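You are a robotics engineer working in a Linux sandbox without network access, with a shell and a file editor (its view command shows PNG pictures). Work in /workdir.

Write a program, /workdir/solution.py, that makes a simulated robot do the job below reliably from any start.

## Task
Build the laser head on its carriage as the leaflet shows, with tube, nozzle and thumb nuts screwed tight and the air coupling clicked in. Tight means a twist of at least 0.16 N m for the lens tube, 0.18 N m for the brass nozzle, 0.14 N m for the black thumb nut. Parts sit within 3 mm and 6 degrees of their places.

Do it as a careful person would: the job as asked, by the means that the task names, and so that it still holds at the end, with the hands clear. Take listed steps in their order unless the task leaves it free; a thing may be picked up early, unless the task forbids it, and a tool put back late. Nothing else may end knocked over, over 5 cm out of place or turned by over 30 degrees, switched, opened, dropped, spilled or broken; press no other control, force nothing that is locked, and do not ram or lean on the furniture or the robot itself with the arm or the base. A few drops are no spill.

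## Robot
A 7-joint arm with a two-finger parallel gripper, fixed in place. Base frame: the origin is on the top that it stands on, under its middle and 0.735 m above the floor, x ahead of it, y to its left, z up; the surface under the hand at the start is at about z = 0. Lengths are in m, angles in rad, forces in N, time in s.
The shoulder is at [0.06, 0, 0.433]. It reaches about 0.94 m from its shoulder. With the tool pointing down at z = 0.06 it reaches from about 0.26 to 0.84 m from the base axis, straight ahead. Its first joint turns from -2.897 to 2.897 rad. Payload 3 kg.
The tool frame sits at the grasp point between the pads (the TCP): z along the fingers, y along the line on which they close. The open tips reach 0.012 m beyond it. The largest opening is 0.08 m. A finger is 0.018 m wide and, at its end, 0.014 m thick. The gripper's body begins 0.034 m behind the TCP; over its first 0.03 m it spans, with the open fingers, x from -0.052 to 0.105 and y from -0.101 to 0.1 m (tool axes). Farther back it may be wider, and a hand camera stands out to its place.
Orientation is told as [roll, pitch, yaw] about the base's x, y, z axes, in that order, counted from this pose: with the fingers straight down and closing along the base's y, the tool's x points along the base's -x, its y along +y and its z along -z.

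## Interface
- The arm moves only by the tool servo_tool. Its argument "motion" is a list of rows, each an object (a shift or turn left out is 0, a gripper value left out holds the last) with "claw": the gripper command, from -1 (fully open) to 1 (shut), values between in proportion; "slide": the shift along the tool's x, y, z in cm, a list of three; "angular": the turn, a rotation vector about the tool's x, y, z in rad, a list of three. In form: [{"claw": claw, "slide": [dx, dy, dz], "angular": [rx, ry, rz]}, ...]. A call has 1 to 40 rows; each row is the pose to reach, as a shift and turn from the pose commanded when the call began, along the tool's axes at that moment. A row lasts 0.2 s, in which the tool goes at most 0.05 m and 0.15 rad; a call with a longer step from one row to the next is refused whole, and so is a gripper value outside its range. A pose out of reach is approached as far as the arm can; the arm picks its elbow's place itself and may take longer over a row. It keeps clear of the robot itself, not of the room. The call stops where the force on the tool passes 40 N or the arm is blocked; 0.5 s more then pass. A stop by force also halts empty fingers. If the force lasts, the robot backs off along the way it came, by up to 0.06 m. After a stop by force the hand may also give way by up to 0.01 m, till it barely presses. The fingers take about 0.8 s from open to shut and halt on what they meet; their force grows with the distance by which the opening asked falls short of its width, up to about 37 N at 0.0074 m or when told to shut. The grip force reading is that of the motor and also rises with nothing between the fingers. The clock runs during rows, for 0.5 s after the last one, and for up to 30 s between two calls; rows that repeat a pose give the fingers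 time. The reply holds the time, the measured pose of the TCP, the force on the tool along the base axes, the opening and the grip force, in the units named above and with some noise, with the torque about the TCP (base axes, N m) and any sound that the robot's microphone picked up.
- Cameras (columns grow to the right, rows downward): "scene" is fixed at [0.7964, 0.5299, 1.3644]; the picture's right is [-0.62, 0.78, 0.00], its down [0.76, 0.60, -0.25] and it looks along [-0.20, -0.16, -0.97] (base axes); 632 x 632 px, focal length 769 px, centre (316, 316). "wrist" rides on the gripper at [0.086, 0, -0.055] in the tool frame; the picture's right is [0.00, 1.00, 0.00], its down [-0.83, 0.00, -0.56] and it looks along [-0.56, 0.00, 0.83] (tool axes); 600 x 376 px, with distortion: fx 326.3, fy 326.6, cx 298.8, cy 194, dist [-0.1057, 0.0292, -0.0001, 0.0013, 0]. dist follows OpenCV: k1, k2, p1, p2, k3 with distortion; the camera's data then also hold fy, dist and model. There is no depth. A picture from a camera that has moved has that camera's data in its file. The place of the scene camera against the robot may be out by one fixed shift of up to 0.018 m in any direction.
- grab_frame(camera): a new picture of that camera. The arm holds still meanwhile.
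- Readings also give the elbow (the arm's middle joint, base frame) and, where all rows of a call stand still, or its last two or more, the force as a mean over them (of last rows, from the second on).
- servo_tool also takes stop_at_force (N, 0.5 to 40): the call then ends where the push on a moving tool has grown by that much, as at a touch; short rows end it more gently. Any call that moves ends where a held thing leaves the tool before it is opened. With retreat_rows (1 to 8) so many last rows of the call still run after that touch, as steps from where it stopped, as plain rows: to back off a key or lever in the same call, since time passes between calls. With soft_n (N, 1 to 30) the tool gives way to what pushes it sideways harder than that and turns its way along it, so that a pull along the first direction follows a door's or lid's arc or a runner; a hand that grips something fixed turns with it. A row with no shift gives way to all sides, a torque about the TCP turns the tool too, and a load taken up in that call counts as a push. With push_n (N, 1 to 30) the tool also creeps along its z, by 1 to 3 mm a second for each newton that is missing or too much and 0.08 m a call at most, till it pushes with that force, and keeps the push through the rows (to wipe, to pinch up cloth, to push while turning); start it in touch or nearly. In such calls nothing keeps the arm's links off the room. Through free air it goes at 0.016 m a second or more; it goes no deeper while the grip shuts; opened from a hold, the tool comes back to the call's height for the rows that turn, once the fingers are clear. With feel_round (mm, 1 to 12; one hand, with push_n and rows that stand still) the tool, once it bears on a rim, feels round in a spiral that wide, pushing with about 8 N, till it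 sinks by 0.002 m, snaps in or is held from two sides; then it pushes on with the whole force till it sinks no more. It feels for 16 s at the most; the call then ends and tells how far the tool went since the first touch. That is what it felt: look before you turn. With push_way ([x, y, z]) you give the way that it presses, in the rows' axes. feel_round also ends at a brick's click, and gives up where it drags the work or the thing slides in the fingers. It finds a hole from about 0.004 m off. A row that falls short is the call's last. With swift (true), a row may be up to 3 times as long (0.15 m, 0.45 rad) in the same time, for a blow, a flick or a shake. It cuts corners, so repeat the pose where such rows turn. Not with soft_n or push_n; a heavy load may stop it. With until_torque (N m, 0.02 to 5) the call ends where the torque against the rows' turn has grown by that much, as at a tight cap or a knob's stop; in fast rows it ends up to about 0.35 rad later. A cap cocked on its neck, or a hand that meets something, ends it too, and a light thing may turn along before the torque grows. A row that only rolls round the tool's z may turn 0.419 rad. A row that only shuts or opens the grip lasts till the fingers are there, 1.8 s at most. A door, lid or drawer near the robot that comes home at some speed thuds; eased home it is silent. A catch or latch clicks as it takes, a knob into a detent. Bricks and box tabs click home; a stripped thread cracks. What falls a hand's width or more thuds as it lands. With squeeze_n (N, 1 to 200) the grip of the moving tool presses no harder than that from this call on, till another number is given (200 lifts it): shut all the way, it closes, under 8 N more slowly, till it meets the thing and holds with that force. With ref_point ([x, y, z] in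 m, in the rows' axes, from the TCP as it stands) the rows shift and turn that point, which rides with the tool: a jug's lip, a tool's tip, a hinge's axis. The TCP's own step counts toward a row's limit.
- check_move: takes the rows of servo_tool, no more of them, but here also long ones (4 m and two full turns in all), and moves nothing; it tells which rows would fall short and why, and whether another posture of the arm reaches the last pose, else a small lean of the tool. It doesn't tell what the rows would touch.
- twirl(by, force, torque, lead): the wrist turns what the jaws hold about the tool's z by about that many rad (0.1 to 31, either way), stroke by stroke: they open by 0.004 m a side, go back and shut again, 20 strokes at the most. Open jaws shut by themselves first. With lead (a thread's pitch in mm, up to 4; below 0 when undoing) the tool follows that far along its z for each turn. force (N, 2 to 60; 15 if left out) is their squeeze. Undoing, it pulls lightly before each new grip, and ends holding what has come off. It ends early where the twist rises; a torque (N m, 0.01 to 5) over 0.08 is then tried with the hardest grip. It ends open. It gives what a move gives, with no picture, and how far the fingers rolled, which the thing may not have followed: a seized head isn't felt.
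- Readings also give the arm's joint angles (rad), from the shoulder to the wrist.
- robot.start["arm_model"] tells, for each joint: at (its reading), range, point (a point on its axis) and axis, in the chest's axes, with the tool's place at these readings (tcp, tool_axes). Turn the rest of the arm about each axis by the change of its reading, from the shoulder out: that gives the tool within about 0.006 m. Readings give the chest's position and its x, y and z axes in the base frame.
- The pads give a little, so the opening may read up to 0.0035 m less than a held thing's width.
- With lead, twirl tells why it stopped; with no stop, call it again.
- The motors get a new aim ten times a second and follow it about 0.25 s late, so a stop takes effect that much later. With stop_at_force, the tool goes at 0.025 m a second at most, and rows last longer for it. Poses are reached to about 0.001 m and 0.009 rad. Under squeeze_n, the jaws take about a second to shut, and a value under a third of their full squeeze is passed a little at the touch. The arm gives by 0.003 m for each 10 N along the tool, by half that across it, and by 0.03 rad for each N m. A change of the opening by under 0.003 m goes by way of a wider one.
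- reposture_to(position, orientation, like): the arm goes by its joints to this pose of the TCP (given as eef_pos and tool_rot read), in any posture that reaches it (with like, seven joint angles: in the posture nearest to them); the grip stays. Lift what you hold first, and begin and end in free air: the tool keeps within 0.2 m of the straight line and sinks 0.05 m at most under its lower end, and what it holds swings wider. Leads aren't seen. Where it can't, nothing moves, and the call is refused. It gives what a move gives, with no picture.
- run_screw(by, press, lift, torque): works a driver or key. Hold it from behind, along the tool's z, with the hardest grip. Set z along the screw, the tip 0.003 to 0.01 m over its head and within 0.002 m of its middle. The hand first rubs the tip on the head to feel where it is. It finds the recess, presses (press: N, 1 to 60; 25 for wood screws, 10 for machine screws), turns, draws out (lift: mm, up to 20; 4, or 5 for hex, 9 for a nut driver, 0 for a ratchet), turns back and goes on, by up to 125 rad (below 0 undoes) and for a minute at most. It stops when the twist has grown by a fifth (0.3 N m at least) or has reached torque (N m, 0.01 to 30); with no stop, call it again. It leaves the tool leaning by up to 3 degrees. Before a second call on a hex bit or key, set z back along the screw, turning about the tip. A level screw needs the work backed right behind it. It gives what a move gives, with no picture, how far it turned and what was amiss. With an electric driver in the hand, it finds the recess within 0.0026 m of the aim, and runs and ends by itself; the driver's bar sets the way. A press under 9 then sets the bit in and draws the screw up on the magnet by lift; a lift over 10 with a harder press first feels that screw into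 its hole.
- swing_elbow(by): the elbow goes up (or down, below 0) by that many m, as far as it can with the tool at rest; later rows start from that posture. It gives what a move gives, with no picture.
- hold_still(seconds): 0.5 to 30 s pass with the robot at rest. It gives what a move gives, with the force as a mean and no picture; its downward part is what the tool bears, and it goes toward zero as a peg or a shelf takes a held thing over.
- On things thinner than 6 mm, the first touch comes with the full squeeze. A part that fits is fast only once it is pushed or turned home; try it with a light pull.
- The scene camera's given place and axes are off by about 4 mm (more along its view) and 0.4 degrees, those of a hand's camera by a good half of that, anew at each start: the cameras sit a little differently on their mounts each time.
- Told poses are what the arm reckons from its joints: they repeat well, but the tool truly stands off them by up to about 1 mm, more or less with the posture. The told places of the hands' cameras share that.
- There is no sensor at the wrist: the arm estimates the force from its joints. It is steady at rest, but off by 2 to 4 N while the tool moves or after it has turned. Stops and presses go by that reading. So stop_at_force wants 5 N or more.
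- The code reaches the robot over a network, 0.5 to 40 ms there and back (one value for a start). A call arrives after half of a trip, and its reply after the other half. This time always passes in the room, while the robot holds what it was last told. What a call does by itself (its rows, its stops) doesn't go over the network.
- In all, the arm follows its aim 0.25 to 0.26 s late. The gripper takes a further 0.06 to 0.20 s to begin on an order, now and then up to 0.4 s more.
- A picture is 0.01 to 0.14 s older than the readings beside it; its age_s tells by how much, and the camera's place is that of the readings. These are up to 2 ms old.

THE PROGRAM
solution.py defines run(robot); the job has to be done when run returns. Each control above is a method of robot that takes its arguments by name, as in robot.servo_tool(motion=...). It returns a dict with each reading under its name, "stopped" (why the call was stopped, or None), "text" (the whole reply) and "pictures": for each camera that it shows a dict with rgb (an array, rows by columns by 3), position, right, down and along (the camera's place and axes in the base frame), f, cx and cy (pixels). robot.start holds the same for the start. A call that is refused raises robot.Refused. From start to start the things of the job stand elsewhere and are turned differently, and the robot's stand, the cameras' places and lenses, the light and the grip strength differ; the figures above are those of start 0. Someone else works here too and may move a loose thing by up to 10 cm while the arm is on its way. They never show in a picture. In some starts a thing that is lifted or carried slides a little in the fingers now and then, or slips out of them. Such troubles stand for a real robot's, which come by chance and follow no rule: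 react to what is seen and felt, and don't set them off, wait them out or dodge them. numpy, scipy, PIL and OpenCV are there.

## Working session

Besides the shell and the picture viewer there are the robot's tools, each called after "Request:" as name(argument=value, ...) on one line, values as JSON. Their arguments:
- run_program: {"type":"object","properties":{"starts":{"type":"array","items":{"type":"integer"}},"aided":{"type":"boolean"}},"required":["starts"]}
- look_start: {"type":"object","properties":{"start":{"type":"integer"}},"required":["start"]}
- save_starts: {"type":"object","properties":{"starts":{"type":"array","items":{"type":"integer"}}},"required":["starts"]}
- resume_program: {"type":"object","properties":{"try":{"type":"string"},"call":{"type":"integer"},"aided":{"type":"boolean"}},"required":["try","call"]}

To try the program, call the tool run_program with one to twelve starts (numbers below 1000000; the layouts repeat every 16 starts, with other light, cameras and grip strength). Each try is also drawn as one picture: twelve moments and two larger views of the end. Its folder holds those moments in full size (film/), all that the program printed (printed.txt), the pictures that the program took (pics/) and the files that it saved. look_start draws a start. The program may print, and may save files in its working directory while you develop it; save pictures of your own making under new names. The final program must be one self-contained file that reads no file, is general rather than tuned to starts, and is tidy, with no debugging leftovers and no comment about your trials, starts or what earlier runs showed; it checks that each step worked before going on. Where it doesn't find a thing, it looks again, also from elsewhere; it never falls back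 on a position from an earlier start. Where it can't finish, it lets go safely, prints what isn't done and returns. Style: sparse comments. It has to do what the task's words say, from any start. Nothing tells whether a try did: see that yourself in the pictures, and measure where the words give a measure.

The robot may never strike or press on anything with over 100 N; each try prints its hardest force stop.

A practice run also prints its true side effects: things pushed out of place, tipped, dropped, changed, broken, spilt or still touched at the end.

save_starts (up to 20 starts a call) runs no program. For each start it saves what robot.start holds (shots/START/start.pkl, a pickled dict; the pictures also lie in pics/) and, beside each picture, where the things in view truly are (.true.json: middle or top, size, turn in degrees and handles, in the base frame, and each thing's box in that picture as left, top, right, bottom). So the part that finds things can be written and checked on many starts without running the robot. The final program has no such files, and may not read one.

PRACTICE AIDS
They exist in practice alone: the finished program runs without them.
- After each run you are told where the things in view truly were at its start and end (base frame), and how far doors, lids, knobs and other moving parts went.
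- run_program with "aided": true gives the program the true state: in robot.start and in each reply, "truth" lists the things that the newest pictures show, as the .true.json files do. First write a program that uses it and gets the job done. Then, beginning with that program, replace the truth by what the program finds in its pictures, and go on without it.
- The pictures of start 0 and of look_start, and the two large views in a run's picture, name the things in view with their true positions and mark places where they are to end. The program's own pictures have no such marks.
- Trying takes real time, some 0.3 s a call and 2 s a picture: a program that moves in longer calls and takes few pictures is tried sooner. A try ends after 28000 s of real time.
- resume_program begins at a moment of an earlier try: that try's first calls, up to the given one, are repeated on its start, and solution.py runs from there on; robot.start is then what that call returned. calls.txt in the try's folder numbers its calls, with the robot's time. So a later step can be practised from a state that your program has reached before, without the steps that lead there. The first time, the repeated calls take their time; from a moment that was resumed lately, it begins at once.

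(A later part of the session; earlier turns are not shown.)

```bash
cd /workdir && sed -n '/^STEP pointer/,$p' runs/015_start2/log.txt | grep -vE "^  #[0-9]+ (repos|servo [0-9]+  )" | cut -c1-210 | sed -n '45,125p'
```

```text
  ! travel Trouble there is no clear way
  ! insert Trouble there is no clear way
PUT pointer 0.0 upright
  #226 servo 11 {'stop_at_force': 5.0} 853.3 [0.0654, 0.3448, 0.0322] [0.0, -0.002, -1.885] F [-0.8, 0.2, 0.4] o 0.0112 23.0 q [0.7, -0.0, 2.7, -0.1, -0.2, -2.7] ["stopped in row 11: the force on the tool chang
  grip pointer [0.0654 0.3448 0.032 ] upright tw 163 tilt 0.00 open 0.024 then 0.00 upright
  #230 picture wrist pointer
  saw pointer(0.065 0.345 t1.18 v1.13) spacer(-0.149 0.232 t0.53 v-0.02)
  grip pointer [0.0646 0.3449 0.032 ] upright tw 163 tilt 0.00 open 0.024 then 0.00 upright
  #232 servo 11 {'stop_at_force': 8} 864.3 [0.0646, 0.3448, 0.0317] [-0.002, -0.002, -1.885] F [-1.9, -1.0, -1.4] o 0.0252 0.0 q [0.7, -0.1, 2.7, -0.2, -0.2, -2.7] 
  #233 servo 1 {'squeeze_n': 30} 865.4 [0.0646, 0.3448, 0.0317] [-0.002, -0.002, -1.885] F [-2.2, -0.9, -1.2] o 0.0112 23.1 q [0.7, -0.1, 2.7, -0.2, -0.2, -2.7] 
TOOK pointer [0.0646 0.3449 0.017 ] [ 0.1193  0.     14.6998] open 0.0112 [('pointer', [0.064, 0.344, 0.017], 0, -119.0)]
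  ! travel Trouble there is no clear way
  ! insert Trouble there is no clear way
PUT pointer 0.0 upright
  #237 servo 11 {'stop_at_force': 5.0} 871.0 [0.0653, 0.3453, 0.0421] [0.0, -0.002, -1.885] F [-0.5, 0.4, 0.8] o 0.0106 22.9 q [0.6, -0.1, 2.7, -0.2, -0.2, -2.7] ["stopped in row 5: the force on the tool change
  grip pointer [0.0653 0.3454 0.032 ] upright tw 163 tilt 0.00 open 0.024 then 0.00 upright
  #241 picture wrist pointer
  saw pointer(0.064 0.345 t1.21 v1.16) nut(0.150 0.248 t0.51 v-0.04) spacer(-0.148 0.232 t0.52 v-0.03)
  grip pointer [0.064  0.3455 0.032 ] upright tw 163 tilt 0.00 open 0.024 then 0.00 upright
  #243 servo 11 {'stop_at_force': 8} 882.1 [0.0643, 0.3456, 0.0322] [0.0, -0.002, -1.886] F [-1.3, 0.6, -1.7] o 0.0248 0.1 q [0.7, -0.1, 2.7, -0.2, -0.2, -2.6] 
  #244 servo 1 {'squeeze_n': 30} 883.0 [0.0643, 0.3456, 0.0323] [0.0, -0.002, -1.886] F [-1.3, 0.7, -1.1] o 0.0112 22.8 q [0.7, -0.1, 2.7, -0.2, -0.2, -2.6] 
TOOK pointer [0.064  0.3455 0.017 ] [-0.1559 -0.     15.3003] open 0.0112 [('pointer', [0.064, 0.345, 0.017], 0, -119.0)]
  ! travel Trouble there is no clear way
  ! insert Trouble there is no clear way
PUT pointer 0.0 upright
  ! travel Trouble a move ended early (the held thing left the tool; the commanded pose is now the measured one)
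  ! check_fingers Dropped the pointer left the fingers
  ! put_down Dropped the pointer left the fingers
  #249 picture wrist pointer
  saw pointer/lying(0.080 0.337 t1.23 v0.68) wheel/lying(0.202 0.269 t0.55 v-0.00) wheel/lying(0.171 0.238 t0.52 v-0.03)
  grip pointer [0.0795 0.3367 0.0175] lying tw 66 tilt 0.90 open 0.024 then -0.62 upright
  #253 picture wrist pointer
  saw pointer/lying(0.079 0.337 t1.11 v1.24) nut(0.149 0.240 t0.51 v-0.04)
  grip pointer [0.0788 0.3373 0.0136] lying tw 65 tilt 0.00 open 0.024 then 0.00 lying
  grip pointer [0.0788 0.3373 0.0136] lying tw 65 tilt 0.00 open 0.024 then 0.00 lying
  #257 picture wrist pointer
  saw pointer/lying(0.079 0.337 t1.12 v1.50)
  grip pointer [0.0787 0.3371 0.0133] lying tw 65 tilt 0.00 open 0.024 then 0.00 lying
  #259 servo 10 {'stop_at_force': 8} 913.2 [0.0787, 0.3372, 0.0137] [0.0, 0.0, 2.649] F [1.4, 0.7, -0.3] o 0.0243 0.0 q [0.7, -0.0, 2.7, -0.0, -0.3, -1.1] 
  #260 servo 1 {'squeeze_n': 30} 914.3 [0.0787, 0.3372, 0.0137] [0.0, 0.0, 2.658] F [1.9, 1.1, 0.1] o 0.0108 23.1 q [0.7, -0.0, 2.7, -0.0, -0.3, -1.1] 
TOOK pointer [0.0787 0.3371 0.006 ] [0.0602 0.     7.7   ] open 0.0108 [('pointer', [0.08, 0.336, 0.006], 90, -118.0)]
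PUT pointer 0.0 lying
  #264 servo 10 {'stop_at_force': 5.0} 923.9 [0.0649, 0.3449, 0.0137] [0.002, -0.002, 0.209] F [1.8, 0.8, 0.3] o 0.0108 22.6 q [0.7, -0.0, 2.7, -0.0, -0.3, 1.4] 
  grip pointer [0.0649 0.3449 0.0174] lying tw 103 tilt 0.90 open 0.024 then -0.62 upright
  #270 picture wrist pointer
  saw pointer/lying(0.064 0.343 t1.16 v1.11)
  grip pointer [0.0638 0.3433 0.0174] lying tw -77 tilt 0.90 open 0.024 then -0.62 upright
  grip pointer [0.0638 0.3433 0.0174] lying tw -77 tilt 0.90 open 0.024 then -0.62 upright
  #274 picture wrist pointer
  saw pointer/lying(0.063 0.343 t1.32 v1.50)
  grip pointer [0.0642 0.3431 0.0173] lying tw 103 tilt 0.90 open 0.024 then -0.62 upright
  grip pointer [0.0642 0.3431 0.0173] lying tw 103 tilt 0.90 open 0.024 then -0.62 upright
  #278 picture wrist pointer
  saw 
  grip pointer [0.0642 0.3431 0.0173] lying tw 103 tilt 0.90 open 0.024 then -0.62 upright
  #282 picture wrist pointer
  saw 
  grip pointer [0.0642 0.3431 0.0173] lying tw 103 tilt 0.90 open 0.024 then -0.62 upright
  #286 picture wrist pointer
  saw 
  grip pointer [0.0642 0.3431 0.0173] lying tw 103 tilt 0.90 open 0.024 then -0.62 upright
  #290 picture wrist pointer
  saw 
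  grip pointer [0.0642 0.3431 0.0173] lying tw 103 tilt 0.90 open 0.024 then -0.62 upright
  #294 picture wrist pointer
  saw 
  grip pointer [0.0642 0.3431 0.0173] lying tw 103 tilt 0.90 open 0.024 then -0.62 upright
  #298 picture wrist pointer
  saw 
  grip pointer [0.0642 0.3431 0.0173] lying tw 103 tilt 0.90 open 0.024 then -0.62 upright
  #302 picture wrist pointer
  saw 
  grip pointer [0.0642 0.3431 0.0173] lying tw 103 tilt 0.90 open 0.024 then -0.62 upright
  #306 picture wrist pointer
  saw 
  ! pick Trouble the pointer could not be picked up
  grip pointer [0.0642 0.3431 0.0173] lying tw 103 tilt 0.90 open 0.024 then -0.62 upright
  #310 picture wrist pointer
  saw 
  grip pointer [0.0642 0.3431 0.0173] lying tw 103 tilt 0.90 open 0.024 then -0.62 upright
  #314 picture wrist pointer
```

```bash
cd /workdir && wc -l src/*.py dev/*.py && cat src/10_base.py src/50_room.py
```

```text
    81 src/10_base.py
   150 src/20_view.py
   133 src/30_carriage.py
    95 src/40_parts.py
   215 src/45_find.py
   147 src/50_room.py
   150 src/60_arm.py
   300 src/70_cell.py
   281 src/80_hand.py
   175 src/90_job.py
    42 dev/ba0.py
    27 dev/base0.py
    38 dev/base1.py
    25 dev/cam.py
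    18 dev/collect.py
    27 dev/dbg.py
    16 dev/exp.py
    54 dev/geo.py
    55 dev/geo_t.py
    42 dev/lib.py
    43 dev/main.py
    17 dev/mkstate.py
    13 dev/sheet.py
    11 dev/state.py
    17 dev/t1.py
     7 dev/t10.py
    12 dev/t11.py
     5 dev/t2.py
    44 dev/t3.py
    26 dev/t4.py
    13 dev/t5.py
     9 dev/t6.py
    31 dev/t7.py
    39 dev/t8.py
    14 dev/t9.py
    11 dev/t_car.py
  2383 total
"""Builds the laser head on its carriage in the order that the leaflet shows."""
from collections import namedtuple
from functools import lru_cache
from itertools import compress, cycle

import cv2
import numpy as np
from scipy import ndimage, optimize
from scipy.spatial.transform import Rotation

MM = 0.001
UP = np.array([0.0, 0.0, 1.0])


# ---------------------------------------------------------------- geometry

def unit(v):
    return v / np.maximum(np.linalg.norm(v, axis=-1, keepdims=True), 1e-12)


def wrap(angle):
    return (angle + np.pi) % (2 * np.pi) - np.pi


def turn(vector):
    return cv2.Rodrigues(np.asarray(vector, float))[0]


def turn_z(angle):
    c, s = np.cos(angle), np.sin(angle)
    return np.array([[c, -s, 0], [s, c, 0], [0, 0, 1.0]])


def heading(angle):
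    return np.array([np.cos(angle), np.sin(angle), 0.0])


def bearing(v):
    return float(np.arctan2(v[1], v[0]))


def at_height(p, z):
    return np.array([p[0], p[1], z])


def apart(a, b):
    return float(np.hypot(a[0] - b[0], a[1] - b[1]))


def circle(centre, radius, count):
    """Points and tangents of a level circle."""
    a = (np.arange(count) + 0.5) * 2 * np.pi / count
    out = np.c_[np.cos(a), np.sin(a), 0 * a]
    return np.asarray(centre) + radius * out, np.c_[-out[:, 1], out[:, 0], 0 * a]


def along_edges(corners, step, closed=True):
    """Points and tangents along a polygon."""
    corners = np.asarray(corners, float)
    ends = np.roll(corners, -1, 0) if closed else corners[1:]
    points, tangents = [], []
    for a, b in zip(corners, ends):
        n = max(1, int(np.linalg.norm(b - a) / step))
        points.append(a + np.outer((np.arange(n) + 0.5) / n, b - a))
        tangents.append(np.tile(unit(b - a), (n, 1)))
    return np.vstack(points), np.vstack(tangents)


def octagon(x, y0, y1, cut, z):
    return np.array([[-x + cut, y0, z], [x - cut, y0, z], [x, y0 + cut, z], [x, y1 - cut, z],
                     [x - cut, y1, z], [-x + cut, y1, z], [-x, y1 - cut, z], [-x, y0 + cut, z]])


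def behind_box(points, eye, low, high):
    """Which points the box hides from the eye."""
    d = eye - points
    d = np.where(np.abs(d) < 1e-9, 1e-9, d)
    a, b = (np.asarray(low) - points) / d, (np.asarray(high) - points) / d
    enter, leave = np.minimum(a, b).max(-1), np.maximum(a, b).min(-1)
    return (enter < leave) & (leave > 1e-3) & (enter < 1)


# ---------------------------------------------------------------- the hand among its obstacles

TOOL_DOWN = np.diag([-1.0, 1.0, -1.0])
TIP = 0.012


class Pose:
    """A place of the TCP; yaw turns the tool about the vertical, tilt then raises its camera side."""

    def __init__(self, p, yaw, tilt=0.0):
        self.p, self.yaw, self.tilt = np.array(p, float), float(yaw), float(tilt)
        self.axes = turn_z(yaw) @ turn((0, tilt, 0)) @ TOOL_DOWN

    def shifted(self, by):
        return Pose(self.p + by, self.yaw, self.tilt)

    def at(self, p):
        return Pose(p, self.yaw, self.tilt)

    def back(self, distance):
        return self.shifted(-distance * self.axes[:, 2])


Frame = namedtuple("Frame", "p axes")


def between(a, b, pace):
    """Poses on the straight line from a to b; longer moves start and end gently."""
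    yaw_by = wrap(b.yaw - a.yaw)
    count = int(np.ceil(max(np.linalg.norm(b.p - a.p) / pace, np.hypot(yaw_by, b.tilt - a.tilt) / 0.1, 1)))
    shares = np.arange(1, count + 1) / count
    if count > 1:
        shares = np.r_[0.4 / count, shares[:-1], 1 - 0.35 / count, 1]
    return [Pose(a.p + t * (b.p - a.p), a.yaw + t * yaw_by, a.tilt + t * (b.tilt - a.tilt)) for t in shares]


def box_points(low, high, step):
    """Points on the faces of a box."""
    axes = [np.linspace(a, b, max(2, int(np.ceil((b - a) / step)) + 1)) for a, b in zip(low, high)]
    points = np.stack(np.meshgrid(*axes), -1).reshape(-1, 3)
    return points[(np.isclose(points, low) | np.isclose(points, high)).any(1)]


HAND_BODY = np.vstack([
    box_points((-0.019, -0.101, -0.100), (0.019, 0.101, -0.035), 0.02),
    box_points((-0.052, -0.015, -0.081), (-0.030, 0.015, -0.044), 0.015),
    (0.089, 0, -0.067) + box_points((-0.0125, -0.014, -0.0125), (0.0125, 0.014, 0.0125), 0.014) @ turn((0, 0.6, 0)),
    circle((0, 0, -0.108), 0.045, 14)[0], circle((0, 0, -0.14), 0.045, 14)[0],
    box_points((-0.02, -0.086, -0.135), (0.03, -0.05, -0.108), 0.03)])
FINGER = np.vstack([box_points((-0.009, 0, -0.006), (0.009, 0.014, TIP), 0.006),
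                    box_points((-0.010, 0.010, -0.020), (0.010, 0.021, -0.016), 0.01),
                    box_points((-0.0105, 0.010, -0.034), (0.0105, 0.027, -0.026), 0.01)])


def finger_points(opening):
    one = FINGER + (0, opening / 2, 0)
    return np.vstack([one, one * (1, -1, 1)])


class Box:
    def __init__(self, origin, axes, low, high):
        low, high = np.array(low, float), np.array(high, float)
        self.middle, self.axes, self.half = origin + axes @ (low + high) / 2, axes, (high - low) / 2
        self.radius = float(np.linalg.norm(self.half))

    def distance(self, points):
        d = np.abs((points - self.middle) @ self.axes) - self.half
        return np.linalg.norm(np.maximum(d, 0), axis=-1) + np.minimum(d.max(-1), 0)

    def hides(self, points, eye):
        return behind_box((points - self.middle) @ self.axes, (eye - self.middle) @ self.axes, -self.half, self.half)


class Cylinder:
    def __init__(self, foot, radius, height, axis=UP):
        self.middle, self.axis, self.half = foot + axis * height / 2, axis, np.array([radius, height / 2])
        self.radius = float(np.linalg.norm(self.half))

    def distance(self, points):
        rel = points - self.middle
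        lengthwise = rel @ self.axis
        across = np.linalg.norm(rel - lengthwise[..., None] * self.axis, axis=-1)
        d = np.stack([across, np.abs(lengthwise)], -1) - self.half
        return np.linalg.norm(np.maximum(d, 0), axis=-1) + np.minimum(d.max(-1), 0)


def gap(points, solids):
    """For each set of points (the last axis but one) its least distance from the solids, 0.1 m at most."""
    middle = points.mean(-2)
    reach = np.linalg.norm(points - middle[..., None, :], axis=-1).max(-1)
    least = np.full(points.shape[:-2], 0.1)
    for solid in solids:
        near = solid.distance(middle) - reach < least
        if near.any():
            least[near] = np.minimum(least[near], solid.distance(points[near]).min(-1))
    return least


def carried(poses, points):
    """Points of the tool's frame at each pose."""
    return np.array([pose.p for pose in poses])[:, None] + points @ np.array([pose.axes.T for pose in poses])


LEAFLET_WIDTH, LEAFLET_LENGTH, LEAFLET_LEAN = 0.42, 0.305, 0.49


def greenness(view):
    """How much each pixel looks like the bench, in light or shade."""
    tint = tints(cv2.GaussianBlur(view.light, (0, 0), 1.0)) - bench_tint(view)
    return (np.clip((0.5 - tint[..., 0]) / 0.2, 0, 1) * np.clip((0.55 - np.abs(tint[..., 1])) / 0.2, 0, 1)
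            * np.clip(tint[..., 2] + 3.5, 0, 1)).astype(np.float32)


class Bench:
    """A map of where the bare bench has been seen."""
    LOW, SHAPE, STEP = np.array([-0.3, -1.0]), (350, 500), 0.004

    def __init__(self):
        self.green = np.zeros(self.SHAPE[::-1], np.float32)

    def add(self, view):
        level, known = level_map(view, greenness(view), self.LOW, self.SHAPE, self.STEP, 0.0)
        self.green = np.maximum(self.green, level * known)

    def at(self, points):
        cells = (np.asarray(points)[..., :2] - self.LOW) / self.STEP
        flat = cells.reshape(-1, 2)
        values = ndimage.map_coordinates(self.green, flat.T[::-1], order=1)
        return values.reshape(cells.shape[:-1])

    def find_leaflet(self, origin, axes):
        """The middle of the leaflet's foot behind the carriage, its axes, and how well it shows."""
        row = np.linspace(-0.2, 0.2, 21)
        inside = np.array([[x, y, 0] for x in row for y in (0.006, 0.016)])
        before = np.array([[x, y, 0] for x in row for y in (-0.006, -0.016)])
        beside = np.array([[s * x, y, 0] for s in (-1, 1) for x in (0.222, 0.235) for y in (0.004, 0.012)])
        feet = np.array([[x, y, 0] for x in np.arange(-0.25, 0.25, 0.008) for y in np.arange(0.09, 0.33, 0.004)])
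        feet, best = origin + feet @ axes.T, (-9.0, None, None)
        for yaw in np.radians(np.arange(-16, 17, 2)):
            frame = axes @ turn_z(yaw)
            a, b, c = (self.at(feet[:, None] + z @ frame.T).mean(1) for z in (inside, before, beside))
            score = b - a + 0.25 * c
            if score.max() > best[0]:
                best = (float(score.max()), feet[score.argmax()], frame)
        return best[1], best[2], best[0]
```

```bash
cd /workdir && cat src/60_arm.py src/70_cell.py
```

```text
# ---------------------------------------------------------------- the arm

class Trouble(Exception):
    """A step did not work."""


class Kinematics:
    def __init__(self, start):
        model = start["arm_model"]
        origin, frame = np.array(start["chest position"]), np.array(start["chest axes"]).T
        self.zero, self.limits = np.array(model["at"]), np.array(model["range"])
        self.points = origin + np.array(model["point"]) @ frame.T
        self.axes = unit(np.array(model["axis"]) @ frame.T)
        self.tcp = origin + frame @ np.array(model["tcp"])
        self.tool = Rotation.from_euler("xyz", start["tool_rot"]).as_matrix() @ TOOL_DOWN
        self.shoulder = self.points[0]

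    def forward(self, q):
        """TCP, tool axes, joint points and joint axes for each row of joint angles."""
        frame, shift = np.tile(np.eye(3), (len(q), 1, 1)), np.zeros((len(q), 3))
        points, axes = [], []
        for k in range(7):
            points.append(shift + frame @ self.points[k])
            axes.append(frame @ self.axes[k])
            frame = frame @ Rotation.from_rotvec(np.outer(q[:, k] - self.zero[k], self.axes[k])).as_matrix()
            shift = points[-1] - frame @ self.points[k]
        return shift + frame @ self.tcp, frame @ self.tool, np.stack(points, 1), np.stack(axes, 1)

    def azimuth(self, p):
        return bearing(p - self.shoulder)

    def twist(self, pose):
        """The tool's yaw against the arm's direction, as the last joint has to give it."""
        middle = -self.limits[6].mean()
        return middle + wrap(pose.yaw - self.azimuth(pose.p) - middle)

    def solve(self, poses, slack=0.06, like=None):
        """Postures for the poses, elbow-up or like a given one: whether each is in reach, its angles and points."""
        goal, goal_axes = np.array([pose.p for pose in poses]), np.array([pose.axes for pose in poses])
        q = np.array([like or [self.azimuth(pose.p), 0.6, 0, 2.0, 0, 0.6, -self.twist(pose)] for pose in poses])
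        low, high = self.limits[:, 0] + slack, self.limits[:, 1] - slack
        low[3] = 0.6
        for _ in range(40):
            q = np.clip(q, low, high)
            tcp, tool, points, axes = self.forward(q)
            miss = np.c_[goal - tcp, 0.3 * Rotation.from_matrix(goal_axes @ tool.transpose(0, 2, 1)).as_rotvec()]
            if np.abs(miss).max() < 2e-4:
                break
            slope = np.concatenate([np.cross(axes, tcp[:, None] - points), 0.3 * axes], 2)
            mobility = np.tile([1, 1, 0.15, 1, 1, 1, 1], (len(q), 1))
            for _ in range(2):
                free = slope * mobility[..., None]
                square = free.transpose(0, 2, 1) @ free + 1e-5 * np.eye(6)
                step = (free @ np.linalg.solve(square, miss[..., None]))[..., 0] * mobility
                mobility = mobility * ~((q <= low) & (step < 0) | (q >= high) & (step > 0))
            q = q + step / np.maximum(1, np.abs(step).max(1, keepdims=True) / 0.3)
        return np.abs(miss).max(1) < 8e-4, q, points

    @staticmethod
    def link_gap(points, solids):
        """The distance of the forearm and wrist from the solids and from the bench."""
        elbow, wrist, flange = points[:, 3], points[:, 4], points[:, 6]
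        least = np.full(len(points), 0.1)
        balls = [(wrist, 0.085), (flange, 0.06)] + [(wrist + t * (elbow - wrist), 0.075) for t in (0.25, 0.5, 0.75)]
        for middle, radius in balls:
            least = np.minimum(least, middle[:, 2] - radius)
            for solid in solids:
                least = np.minimum(least, solid.distance(middle) - radius)
        return least


class Arm:
    """Moves the tool and keeps track of the pose that it was last told."""

    def __init__(self, robot):
        self.robot, self.state = robot, robot.start
        self.kin = Kinematics(robot.start)
        self.fix = np.zeros(6)
        self.resync()

    @property
    def tcp(self):
        return np.array(self.state["eef_pos"], float)

    @property
    def axes(self):
        return Rotation.from_euler("xyz", self.state["tool_rot"]).as_matrix() @ TOOL_DOWN

    @property
    def opening(self):
        return float(self.state["opening"])

    @property
    def pose(self):
        """The told pose, without any roll."""
        level = self.aim_axes @ TOOL_DOWN
        yaw = bearing(level[:, 1]) - np.pi / 2
        tilt = float(np.arctan2(-level[2, 0], level[2, 2]))
        return Pose(self.aim, yaw, tilt if abs(tilt) > 0.03 else 0.0)

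    def resync(self):
        self.aim, self.aim_axes = self.tcp, self.axes

    def call(self, name, **arguments):
        self.state = getattr(self.robot, name)(**arguments)
        return self.state

    def arrived(self, goal):
        if self.state["stopped"] or "out of reach" in self.state["text"] or np.linalg.norm(self.tcp - goal.p) > 0.008:
            self.resync()
            return False
        self.aim, self.aim_axes = goal.p.copy(), goal.axes
        return True

    def move(self, goal, pace=0.03, **options):
        """Goes straight to the goal, so far in each row; True if it got there."""
        poses = between(self.pose, goal, pace)
        for first in range(0, len(poses), 40):
            some = poses[first:first + 40]
            rows = [{"slide": ((pose.p - self.aim) @ self.aim_axes * 100).tolist(),
                     "angular": Rotation.from_matrix(self.aim_axes.T @ pose.axes).as_rotvec().tolist()}
                    for pose in some]
            self.call("servo_tool", motion=rows, **options)
            if not self.arrived(some[-1]):
                return False
        return True

    def swing(self, goal, posture):
        """Goes to the goal by the joints, which all turn evenly; True if it got there."""
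        orientation = Rotation.from_matrix(goal.axes @ TOOL_DOWN).as_euler("xyz")
        self.call("reposture_to", position=goal.p.tolist(), orientation=orientation.tolist(), like=posture.tolist())
        return self.arrived(goal)

    def feel(self, goal, force=5.0, pace=0.002):
        """Goes slowly toward the goal; True if it touched something on the way."""
        return not self.move(goal, pace, stop_at_force=force)

    def press(self, force, rows, **options):
        self.call("servo_tool", motion=[{}] * rows, push_n=force, **options)
        self.resync()
        return self.state["text"]

    def jaws(self, opening, **options):
        self.call("servo_tool", motion=[{"claw": float(np.clip(1 - opening / 0.04, -1, 1))}], **options)

    def look(self):
        picture = self.robot.grab_frame(camera="wrist")["pictures"]["wrist"]
        return View(picture, self.fix, (self.tcp, self.axes, self.opening))


# ---------------------------------------------------------------- what stands where, and the ways between

CAMERA_AT, CAMERA_WAY = np.array([0.086, 0, -0.055]), np.array([-0.56, 0, 0.83])
ROBOT_STAND = Box(np.zeros(3), np.eye(3), (-0.25, -0.132, 0.069), (0.151, 0.212, 0.101))
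ROBOT_TRUNK = [Cylinder(np.array([0.06, 0, 0.1]), 0.07, 0.4), Cylinder(np.array([0.02, 0.04, 0]), 0.11, 0.07)]
PLATFORMS = [((-0.058, 0, 0), (0.058, 0.052, 0.06)), ((-0.064, -0.056, 0), (0.064, 0.058, 0.034)),
             ((0.173, 0.074, 0), (0.269, 0.118, 0.016)), ((-0.085, -0.0795, 0), (0.085, 0.0795, 0.008))]
OVER_PARTS = 0.05
NO_LOAD = np.zeros((0, 3))
JOINT_REACH = np.array([0.7, 0.5, 0.3, 0.3, 0.15, 0.2, 0.1])


class Ground:
    """The fixed things: the carriage, the drilled block beside it and the leaflet behind it."""

    def __init__(self, pose, bench):
        self.origin, self.yaw, self.frame = at_height(pose, 0), pose[3], turn_z(pose[3])
        self.platforms = [Box(self.origin, self.frame, low, high) for low, high in PLATFORMS]
        self.posts = [Cylinder(self.spot(BOSS, 0), 0.011, 0.068)]
        self.posts += [Cylinder(self.spot(stud, 0), 0.004, STUD_TOP) for stud in STUDS]
        self.fitted = []
        self.find_leaflet(bench)

    def find_leaflet(self, bench):
        foot, frame, score = bench.find_leaflet(self.origin, self.frame)
        leaning, half = frame @ turn((-LEAFLET_LEAN, 0, 0)), LEAFLET_WIDTH / 2 + 0.008
        self.leaflet_known = score > 0.75
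        self.sheet = Box(foot, leaning, (-half, 0, -0.01), (half, 0.1, LEAFLET_LENGTH))
        doubt = Box(foot, leaning, (-half - 0.15, 0, -0.01), (half + 0.15, 0.1, LEAFLET_LENGTH))
        self.wall = Box(foot, frame, (-2, 0.19, -1), (2, 1, 1.5))
        self.tall = [self.sheet if self.leaflet_known else doubt, self.wall]

    def spot(self, xy, z):
        return self.origin + self.frame @ (xy[0], xy[1], z)

    def solids(self):
        fitted = [part.solid() for part in self.fitted]
        return [ROBOT_STAND] + ROBOT_TRUNK + self.tall + self.platforms + self.posts + fitted

    def hidden(self, points, eye):
        return np.any([box.hides(points, eye) for box in self.platforms + [ROBOT_STAND, self.sheet]], 0)

    def level(self, point):
        """The height of the surface under the point."""
        tops = [2 * box.half[2] for box in self.platforms if box.distance(at_height(point, 0.004)) < 0]
        return max(tops, default=0.0)

    def land(self, eye, way, height):
        """Where a line of sight first comes to that height over a surface."""
        for top in [2 * box.half[2] for box in self.platforms] + [0.0]:
            point = eye + way * (top + height - eye[2]) / min(way[2], -1e-6)
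            if self.level(point) >= top:
                break
        return point

    def may_hold(self, point, fallen):
        """Whether a loose part can be there."""
        x, y, _ = (point - self.origin) @ self.frame
        if abs(x) > 0.7 or y < -0.6 or min(self.sheet.distance(point), self.wall.distance(point)) < 0:
            return False
        if not fallen:
            return self.level(point) < 0.01
        return all(solid.distance(point) > 0.003 for solid in self.posts + [part.solid() for part in self.fitted])


class Cell:
    """The robot at its bench: it finds things and gets about."""

    def __init__(self, robot):
        self.robot, self.arm, self.bench = robot, Arm(robot), Bench()
        self.ground, self.sightings, self.fallen = None, [], False
        self.load = NO_LOAD

    @property
    def parts(self):
        """The loose parts, the surest first; of two readings of one thing, the better backed."""
        parts = []
        for part in sorted(self.sightings, key=lambda part: -part.votes):
            if part.votes > 0.12 and not any(collide(part, other) or collide(other, part) for other in parts):
                parts.append(part)
        return parts

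    def forget(self, part):
        self.sightings = [other for other in self.sightings if not (collide(part, other) or collide(other, part))]

    def note(self, view):
        """Brings the map up to date with the view; returns the parts that it shows."""
        found = find_parts(view, self.ground, self.fallen, self.parts)
        green, kept = greenness(view), []
        for part in found:
            part.votes = part.trust - 0.55
        for old in self.sightings:
            same = [part for part in found if (part.kind, part.rest) == (old.kind, old.rest)
                    and np.linalg.norm(part.middle - old.middle) < 0.004 + 3 * max(part.grain, old.grain)]
            if same:
                same[0].votes = old.votes = min(old.votes + max(same[0].votes, 0), 1.5)
                if same[0].trust > old.trust - 0.2:
                    continue
                found.remove(same[0])
            elif view.pixel_size(old.middle) < 1.3 * MM and old.shown(view, self.ground.hidden) > 0.9:
                bare = sample(green, view.project(old.outline(view.eye, 0.85))[None]).mean() > 0.9
                old.votes -= 2.0 if bare else 0.3
            kept.append(old)
        self.sightings = [part for part in kept + found if part.votes > 0]
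        return found

    def solids(self, without=None):
        return self.ground.solids() + [part.solid() for part in self.parts if not (without and collide(part, without))]

    def room(self, poses, opening, without=None, load=None):
        """For each pose the least distance of the hand and its load from the things around."""
        solids = self.solids(without)
        low = np.vstack([finger_points(opening), self.load if load is None else load])
        body = carried(poses, HAND_BODY)
        return np.minimum(np.minimum(gap(body, solids), body[..., 2].min(1)), gap(carried(poses, low), solids))

    def reachable(self, poses, slack=0.06):
        ok, _, points = self.arm.kin.solve(poses, slack)
        return ok & (self.arm.kin.link_gap(points, self.ground.tall) > 0.004)

    def routes(self, start, goal):
        """Stops for passing over the loose parts from above the start to above the goal, the lowest first."""
        kin = self.arm.kin
        lowest = carried([start, goal], np.vstack([FINGER, self.load]))[..., 2].min(1)
        hub = kin.shoulder + 0.5 * heading(kin.azimuth(self.ground.spot((0, -0.12), 0)))
        for by_hub in (False, True):
            for height in (OVER_PARTS, 0.065, 0.085, 0.11, 0.15, 0.22, 0.32):
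                for backward in (False, True) if start.tilt or goal.tilt else (False,):
                    stops = [pose.back(rise / np.cos(pose.tilt)) if backward else pose.shifted(rise * UP)
                             for pose, rise in zip((start, goal), np.maximum(height - lowest, 0))]
                    if by_hub:
                        z = max(stop.p[2] for stop in stops)
                        stops[1:1] = [Pose(at_height(hub, z), kin.twist(stop) + kin.azimuth(hub), stop.tilt)
                                      for stop in stops]
                    yield stops

    def route(self, goal, opening):
        """The first route with room enough, or the roomiest: its stops and the postures there."""
        arm, kin, start = self.arm, self.arm.kin, self.arm.pose
        wanted = min(0.014, self.room([start], arm.opening)[0] - 0.001, self.room([goal], opening)[0] - 0.001)
        best = (min(wanted, 0.004), None, None)
        for stops in self.routes(start, goal):
            risen, first, _ = kin.solve(stops[:1], 0.0, arm.state["joint angles"])
            in_reach, postures, _ = kin.solve(stops[1:], 0.02)
            if not (risen[0] or np.allclose(stops[0].p, start.p)) or not in_reach.all():
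                continue
            path = np.vstack([np.linspace(a, b, 2 + int(np.abs(b - a) @ JOINT_REACH / 0.02))
                              for a, b in zip(np.vstack([first, postures]), postures)])
            tcp, axes, points, _ = kin.forward(path)
            swung = list(map(Frame, tcp, axes))
            if carried(swung, np.vstack([FINGER, self.load]))[..., 2].min() < OVER_PARTS - 0.005:
                continue
            room = min(self.room(between(start, stops[0], 0.015), arm.opening).min(),
                       self.room(swung + between(stops[-1], goal, 0.015), opening).min())
            if room >= best[0] and kin.link_gap(points, self.ground.tall).min() > 0:
                best = (room, stops, postures)
                if room >= wanted:
                    break
        if best[1] is None:
            raise Trouble("there is no clear way")
        return best[1:]

    def travel(self, goal, opening=None):
        """Goes to the goal through free air, and sets the fingers on the way."""
        arm = self.arm

        def straight(pose):
            return np.linalg.norm(pose.p - arm.aim) < 0.0005 or arm.move(pose)

        stops, postures = self.route(goal, opening or arm.opening)
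        there = straight(stops[0])
        if there and opening and abs(opening - arm.opening) > 0.002:
            arm.jaws(opening)
        if not (there and all(map(arm.swing, stops[1:], postures)) and straight(goal)):
            raise Trouble(f"a move ended early ({arm.state['stopped'] or 'out of reach'})")

    def in_sight(self, eyes, point, without=None):
        line = point + np.linspace(0.06, 1, 40)[:, None] * (eyes[:, None] - point)
        return gap(line, self.solids(without)) > 0

    def outlook(self, point, distance, without=None, avoid=()):
        """A near pose from which the hand's camera sees the point, from another side than the avoided eyes."""
        arm, options = self.arm, []
        for tilt in (0.3, 0.0, -0.3, 0.55, -0.6):
            for yaw in arm.kin.azimuth(point) + np.radians(np.arange(-105, 200, 15)):
                axes = Pose(point, yaw, tilt).axes
                for far, aside in ((1.0, 0.0), (1.3, 0.0), (1.3, 0.3), (1.3, -0.3)):
                    eye = point - far * distance * axes @ turn((0, -aside, 0)) @ CAMERA_WAY
                    pose = Pose(eye - axes @ CAMERA_AT, yaw, tilt)
                    cost = 0.3 * abs(arm.kin.twist(pose) - arm.kin.twist(arm.pose)) + 2 * abs(tilt - 0.2)
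                    cost += 3 * (far - 1) + 2 * abs(aside)
                    cost += sum(20 * max(0, unit(eye - point) @ unit(other - point) - 0.8) for other in avoid)
                    if pose.p[2] > OVER_PARTS + 0.015:
                        options.append((cost, pose, eye))
        options.sort(key=lambda option: option[0])
        for first in range(0, len(options), 50):
            _, poses, eyes = zip(*options[first:first + 50])
            good = self.reachable(poses, 0.12) & (self.room(poses, 0.08) > 0.015)
            good &= self.in_sight(np.array(eyes), point + 0.004 * UP, without)
            if good.any():
                return poses[good.argmax()]
        return None

    def look_at(self, point, distance, without=None, avoid=()):
        """A view of the point, or None if the camera cannot be brought to it."""
        pose = self.outlook(point, distance, without, avoid)
        if pose is None:
            return None
        try:
            self.travel(pose, 0.08)
        except Trouble:
            return None
        return self.arm.look()

    def sweep(self, near, distance, views):
        """Views of the bench that the given ones do not show well, the nearest places first."""
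        ground, views = self.ground, list(views)
        x, y = np.meshgrid(np.arange(-0.51, 0.52, 0.03), np.arange(-0.42, 0.31, 0.03))
        cells = ground.origin + np.stack([x, y, 0 * x + 0.01], -1) @ ground.frame.T
        reach = np.linalg.norm((cells - self.arm.kin.shoulder)[..., :2], axis=-1)
        unseen = (reach < 0.88) & (gap(cells[..., None, :], ground.tall + ground.platforms[:3]) > 0.008)
        unseen &= ROBOT_STAND.distance(cells + 0.075 * UP) > 0
        weight = np.exp(-np.linalg.norm(cells - near, axis=-1) / 0.15)
        while True:
            for view in views:
                sharp = view.pixel_size(cells) < distance / 230
                unseen &= ~(sharp & view.shows(view.project(cells), 25) & ~ground.hidden(cells, view.eye))
            if not unseen.any():
                return
            worth = ndimage.gaussian_filter(unseen * weight, 8 * distance) * unseen
            target = np.unravel_index(worth.argmax(), worth.shape)
            unseen &= np.linalg.norm(cells - cells[target], axis=-1) > 0.045
            view = self.look_at(cells[target], distance)
            views = [view] if view else []
            yield from views

    def find_carriage(self):
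        """Finds the carriage roughly; the arm gives way and looks itself if the fixed camera does not show it."""
        arm, scene = self.arm, View(self.robot.start["pictures"]["scene"])
        pose, share = guess_carriage(scene)
        self.bench.add(scene)
        for azimuth in (0.0, 0.8, -0.8, 1.4, -1.4):
            if share > 0.6:
                break
            goal = Pose(at_height(arm.kin.shoulder + 0.33 * heading(azimuth), 0.42), azimuth, 0.1)
            arm.move(arm.pose.at(at_height(arm.tcp, goal.p[2])))
            arm.swing(goal, arm.kin.solve([goal])[1][0])
            scene = View(self.robot.grab_frame(camera="scene")["pictures"]["scene"])
            self.bench.add(scene)
            pose, share = max((guess_carriage(scene), guess_carriage(arm.look()), (pose, share)), key=lambda g: g[1])
        if share < 0.5:
            raise Trouble("the carriage was not found")
        self.ground = Ground(pose, self.bench)
        return scene

    def calibrate(self, scene):
        """Measures the carriage from all round, and with it the error of the hand's camera."""
        arm, views, corners = self.arm, [], []
        pose = rough = np.r_[self.ground.origin, self.ground.yaw]
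        twists = [-90, 0, 90, 180][::1 if arm.kin.twist(arm.pose) < np.pi / 4 else -1]
        for count, twist in enumerate(twists + [135, 45, -45]):
            if len(views) == 4:
                break
            yaw = arm.kin.azimuth(pose[:3]) + np.radians(twist)
            eye = (0.21 if count else 0.25) * CAMERA_WAY + (0, 0.055 * (-1) ** count, 0)
            goal = Pose(at_height(pose, 0.035) - Pose(pose[:3], yaw).axes @ (eye + CAMERA_AT), yaw)
            if self.room([goal], 0.08)[0] < 0.02:
                continue
            self.travel(goal, 0.08)
            view = arm.look()
            seen, share = lock_on_carriage(view, pose, 2 if views else 3)
            if share > 0.55:
                views.append(view)
                corners.append(view.project(carriage_corners(seen)))
                pose, arm.fix = reconcile(views, corners, pose, arm.fix)
        x, shares = fit_carriage(views, pose, (0.01, 0.01, 0.0001, 0.03), (3, 2, 2, 2), arm.fix, CAMERA_SPREAD)
        if len(views) < 3 or min(shares) < 0.5:
            raise Trouble("the carriage was not seen clearly")
        pose, arm.fix = x[:4], x[4:]
        seen, _ = fit_carriage([scene], rough, (0.01, 0.01, 0.008, 0.02), (4, 3, 2, 2))
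        scene.correct(np.r_[scene.told_axes @ (pose[:3] - seen[:3]), 0, 0, 0])
        self.bench = Bench()
        for view in views + [scene]:
            self.bench.add(view)
        self.ground = Ground(pose, self.bench)
        return views

    def survey(self, kinds):
        """Measures the fixed things and maps the parts."""
        views = self.calibrate(self.find_carriage())
        for view in views:
            self.note(view)
        for view in self.sweep(self.ground.origin, 0.3, views):
            self.bench.add(view)
            self.ground.find_leaflet(self.bench)
            self.note(view)
            sure = [part.kind for part in self.parts if part.votes > 0.3]
            if self.ground.leaflet_known and all(sure.count(kind) >= kinds.count(kind) for kind in kinds):
                break
```

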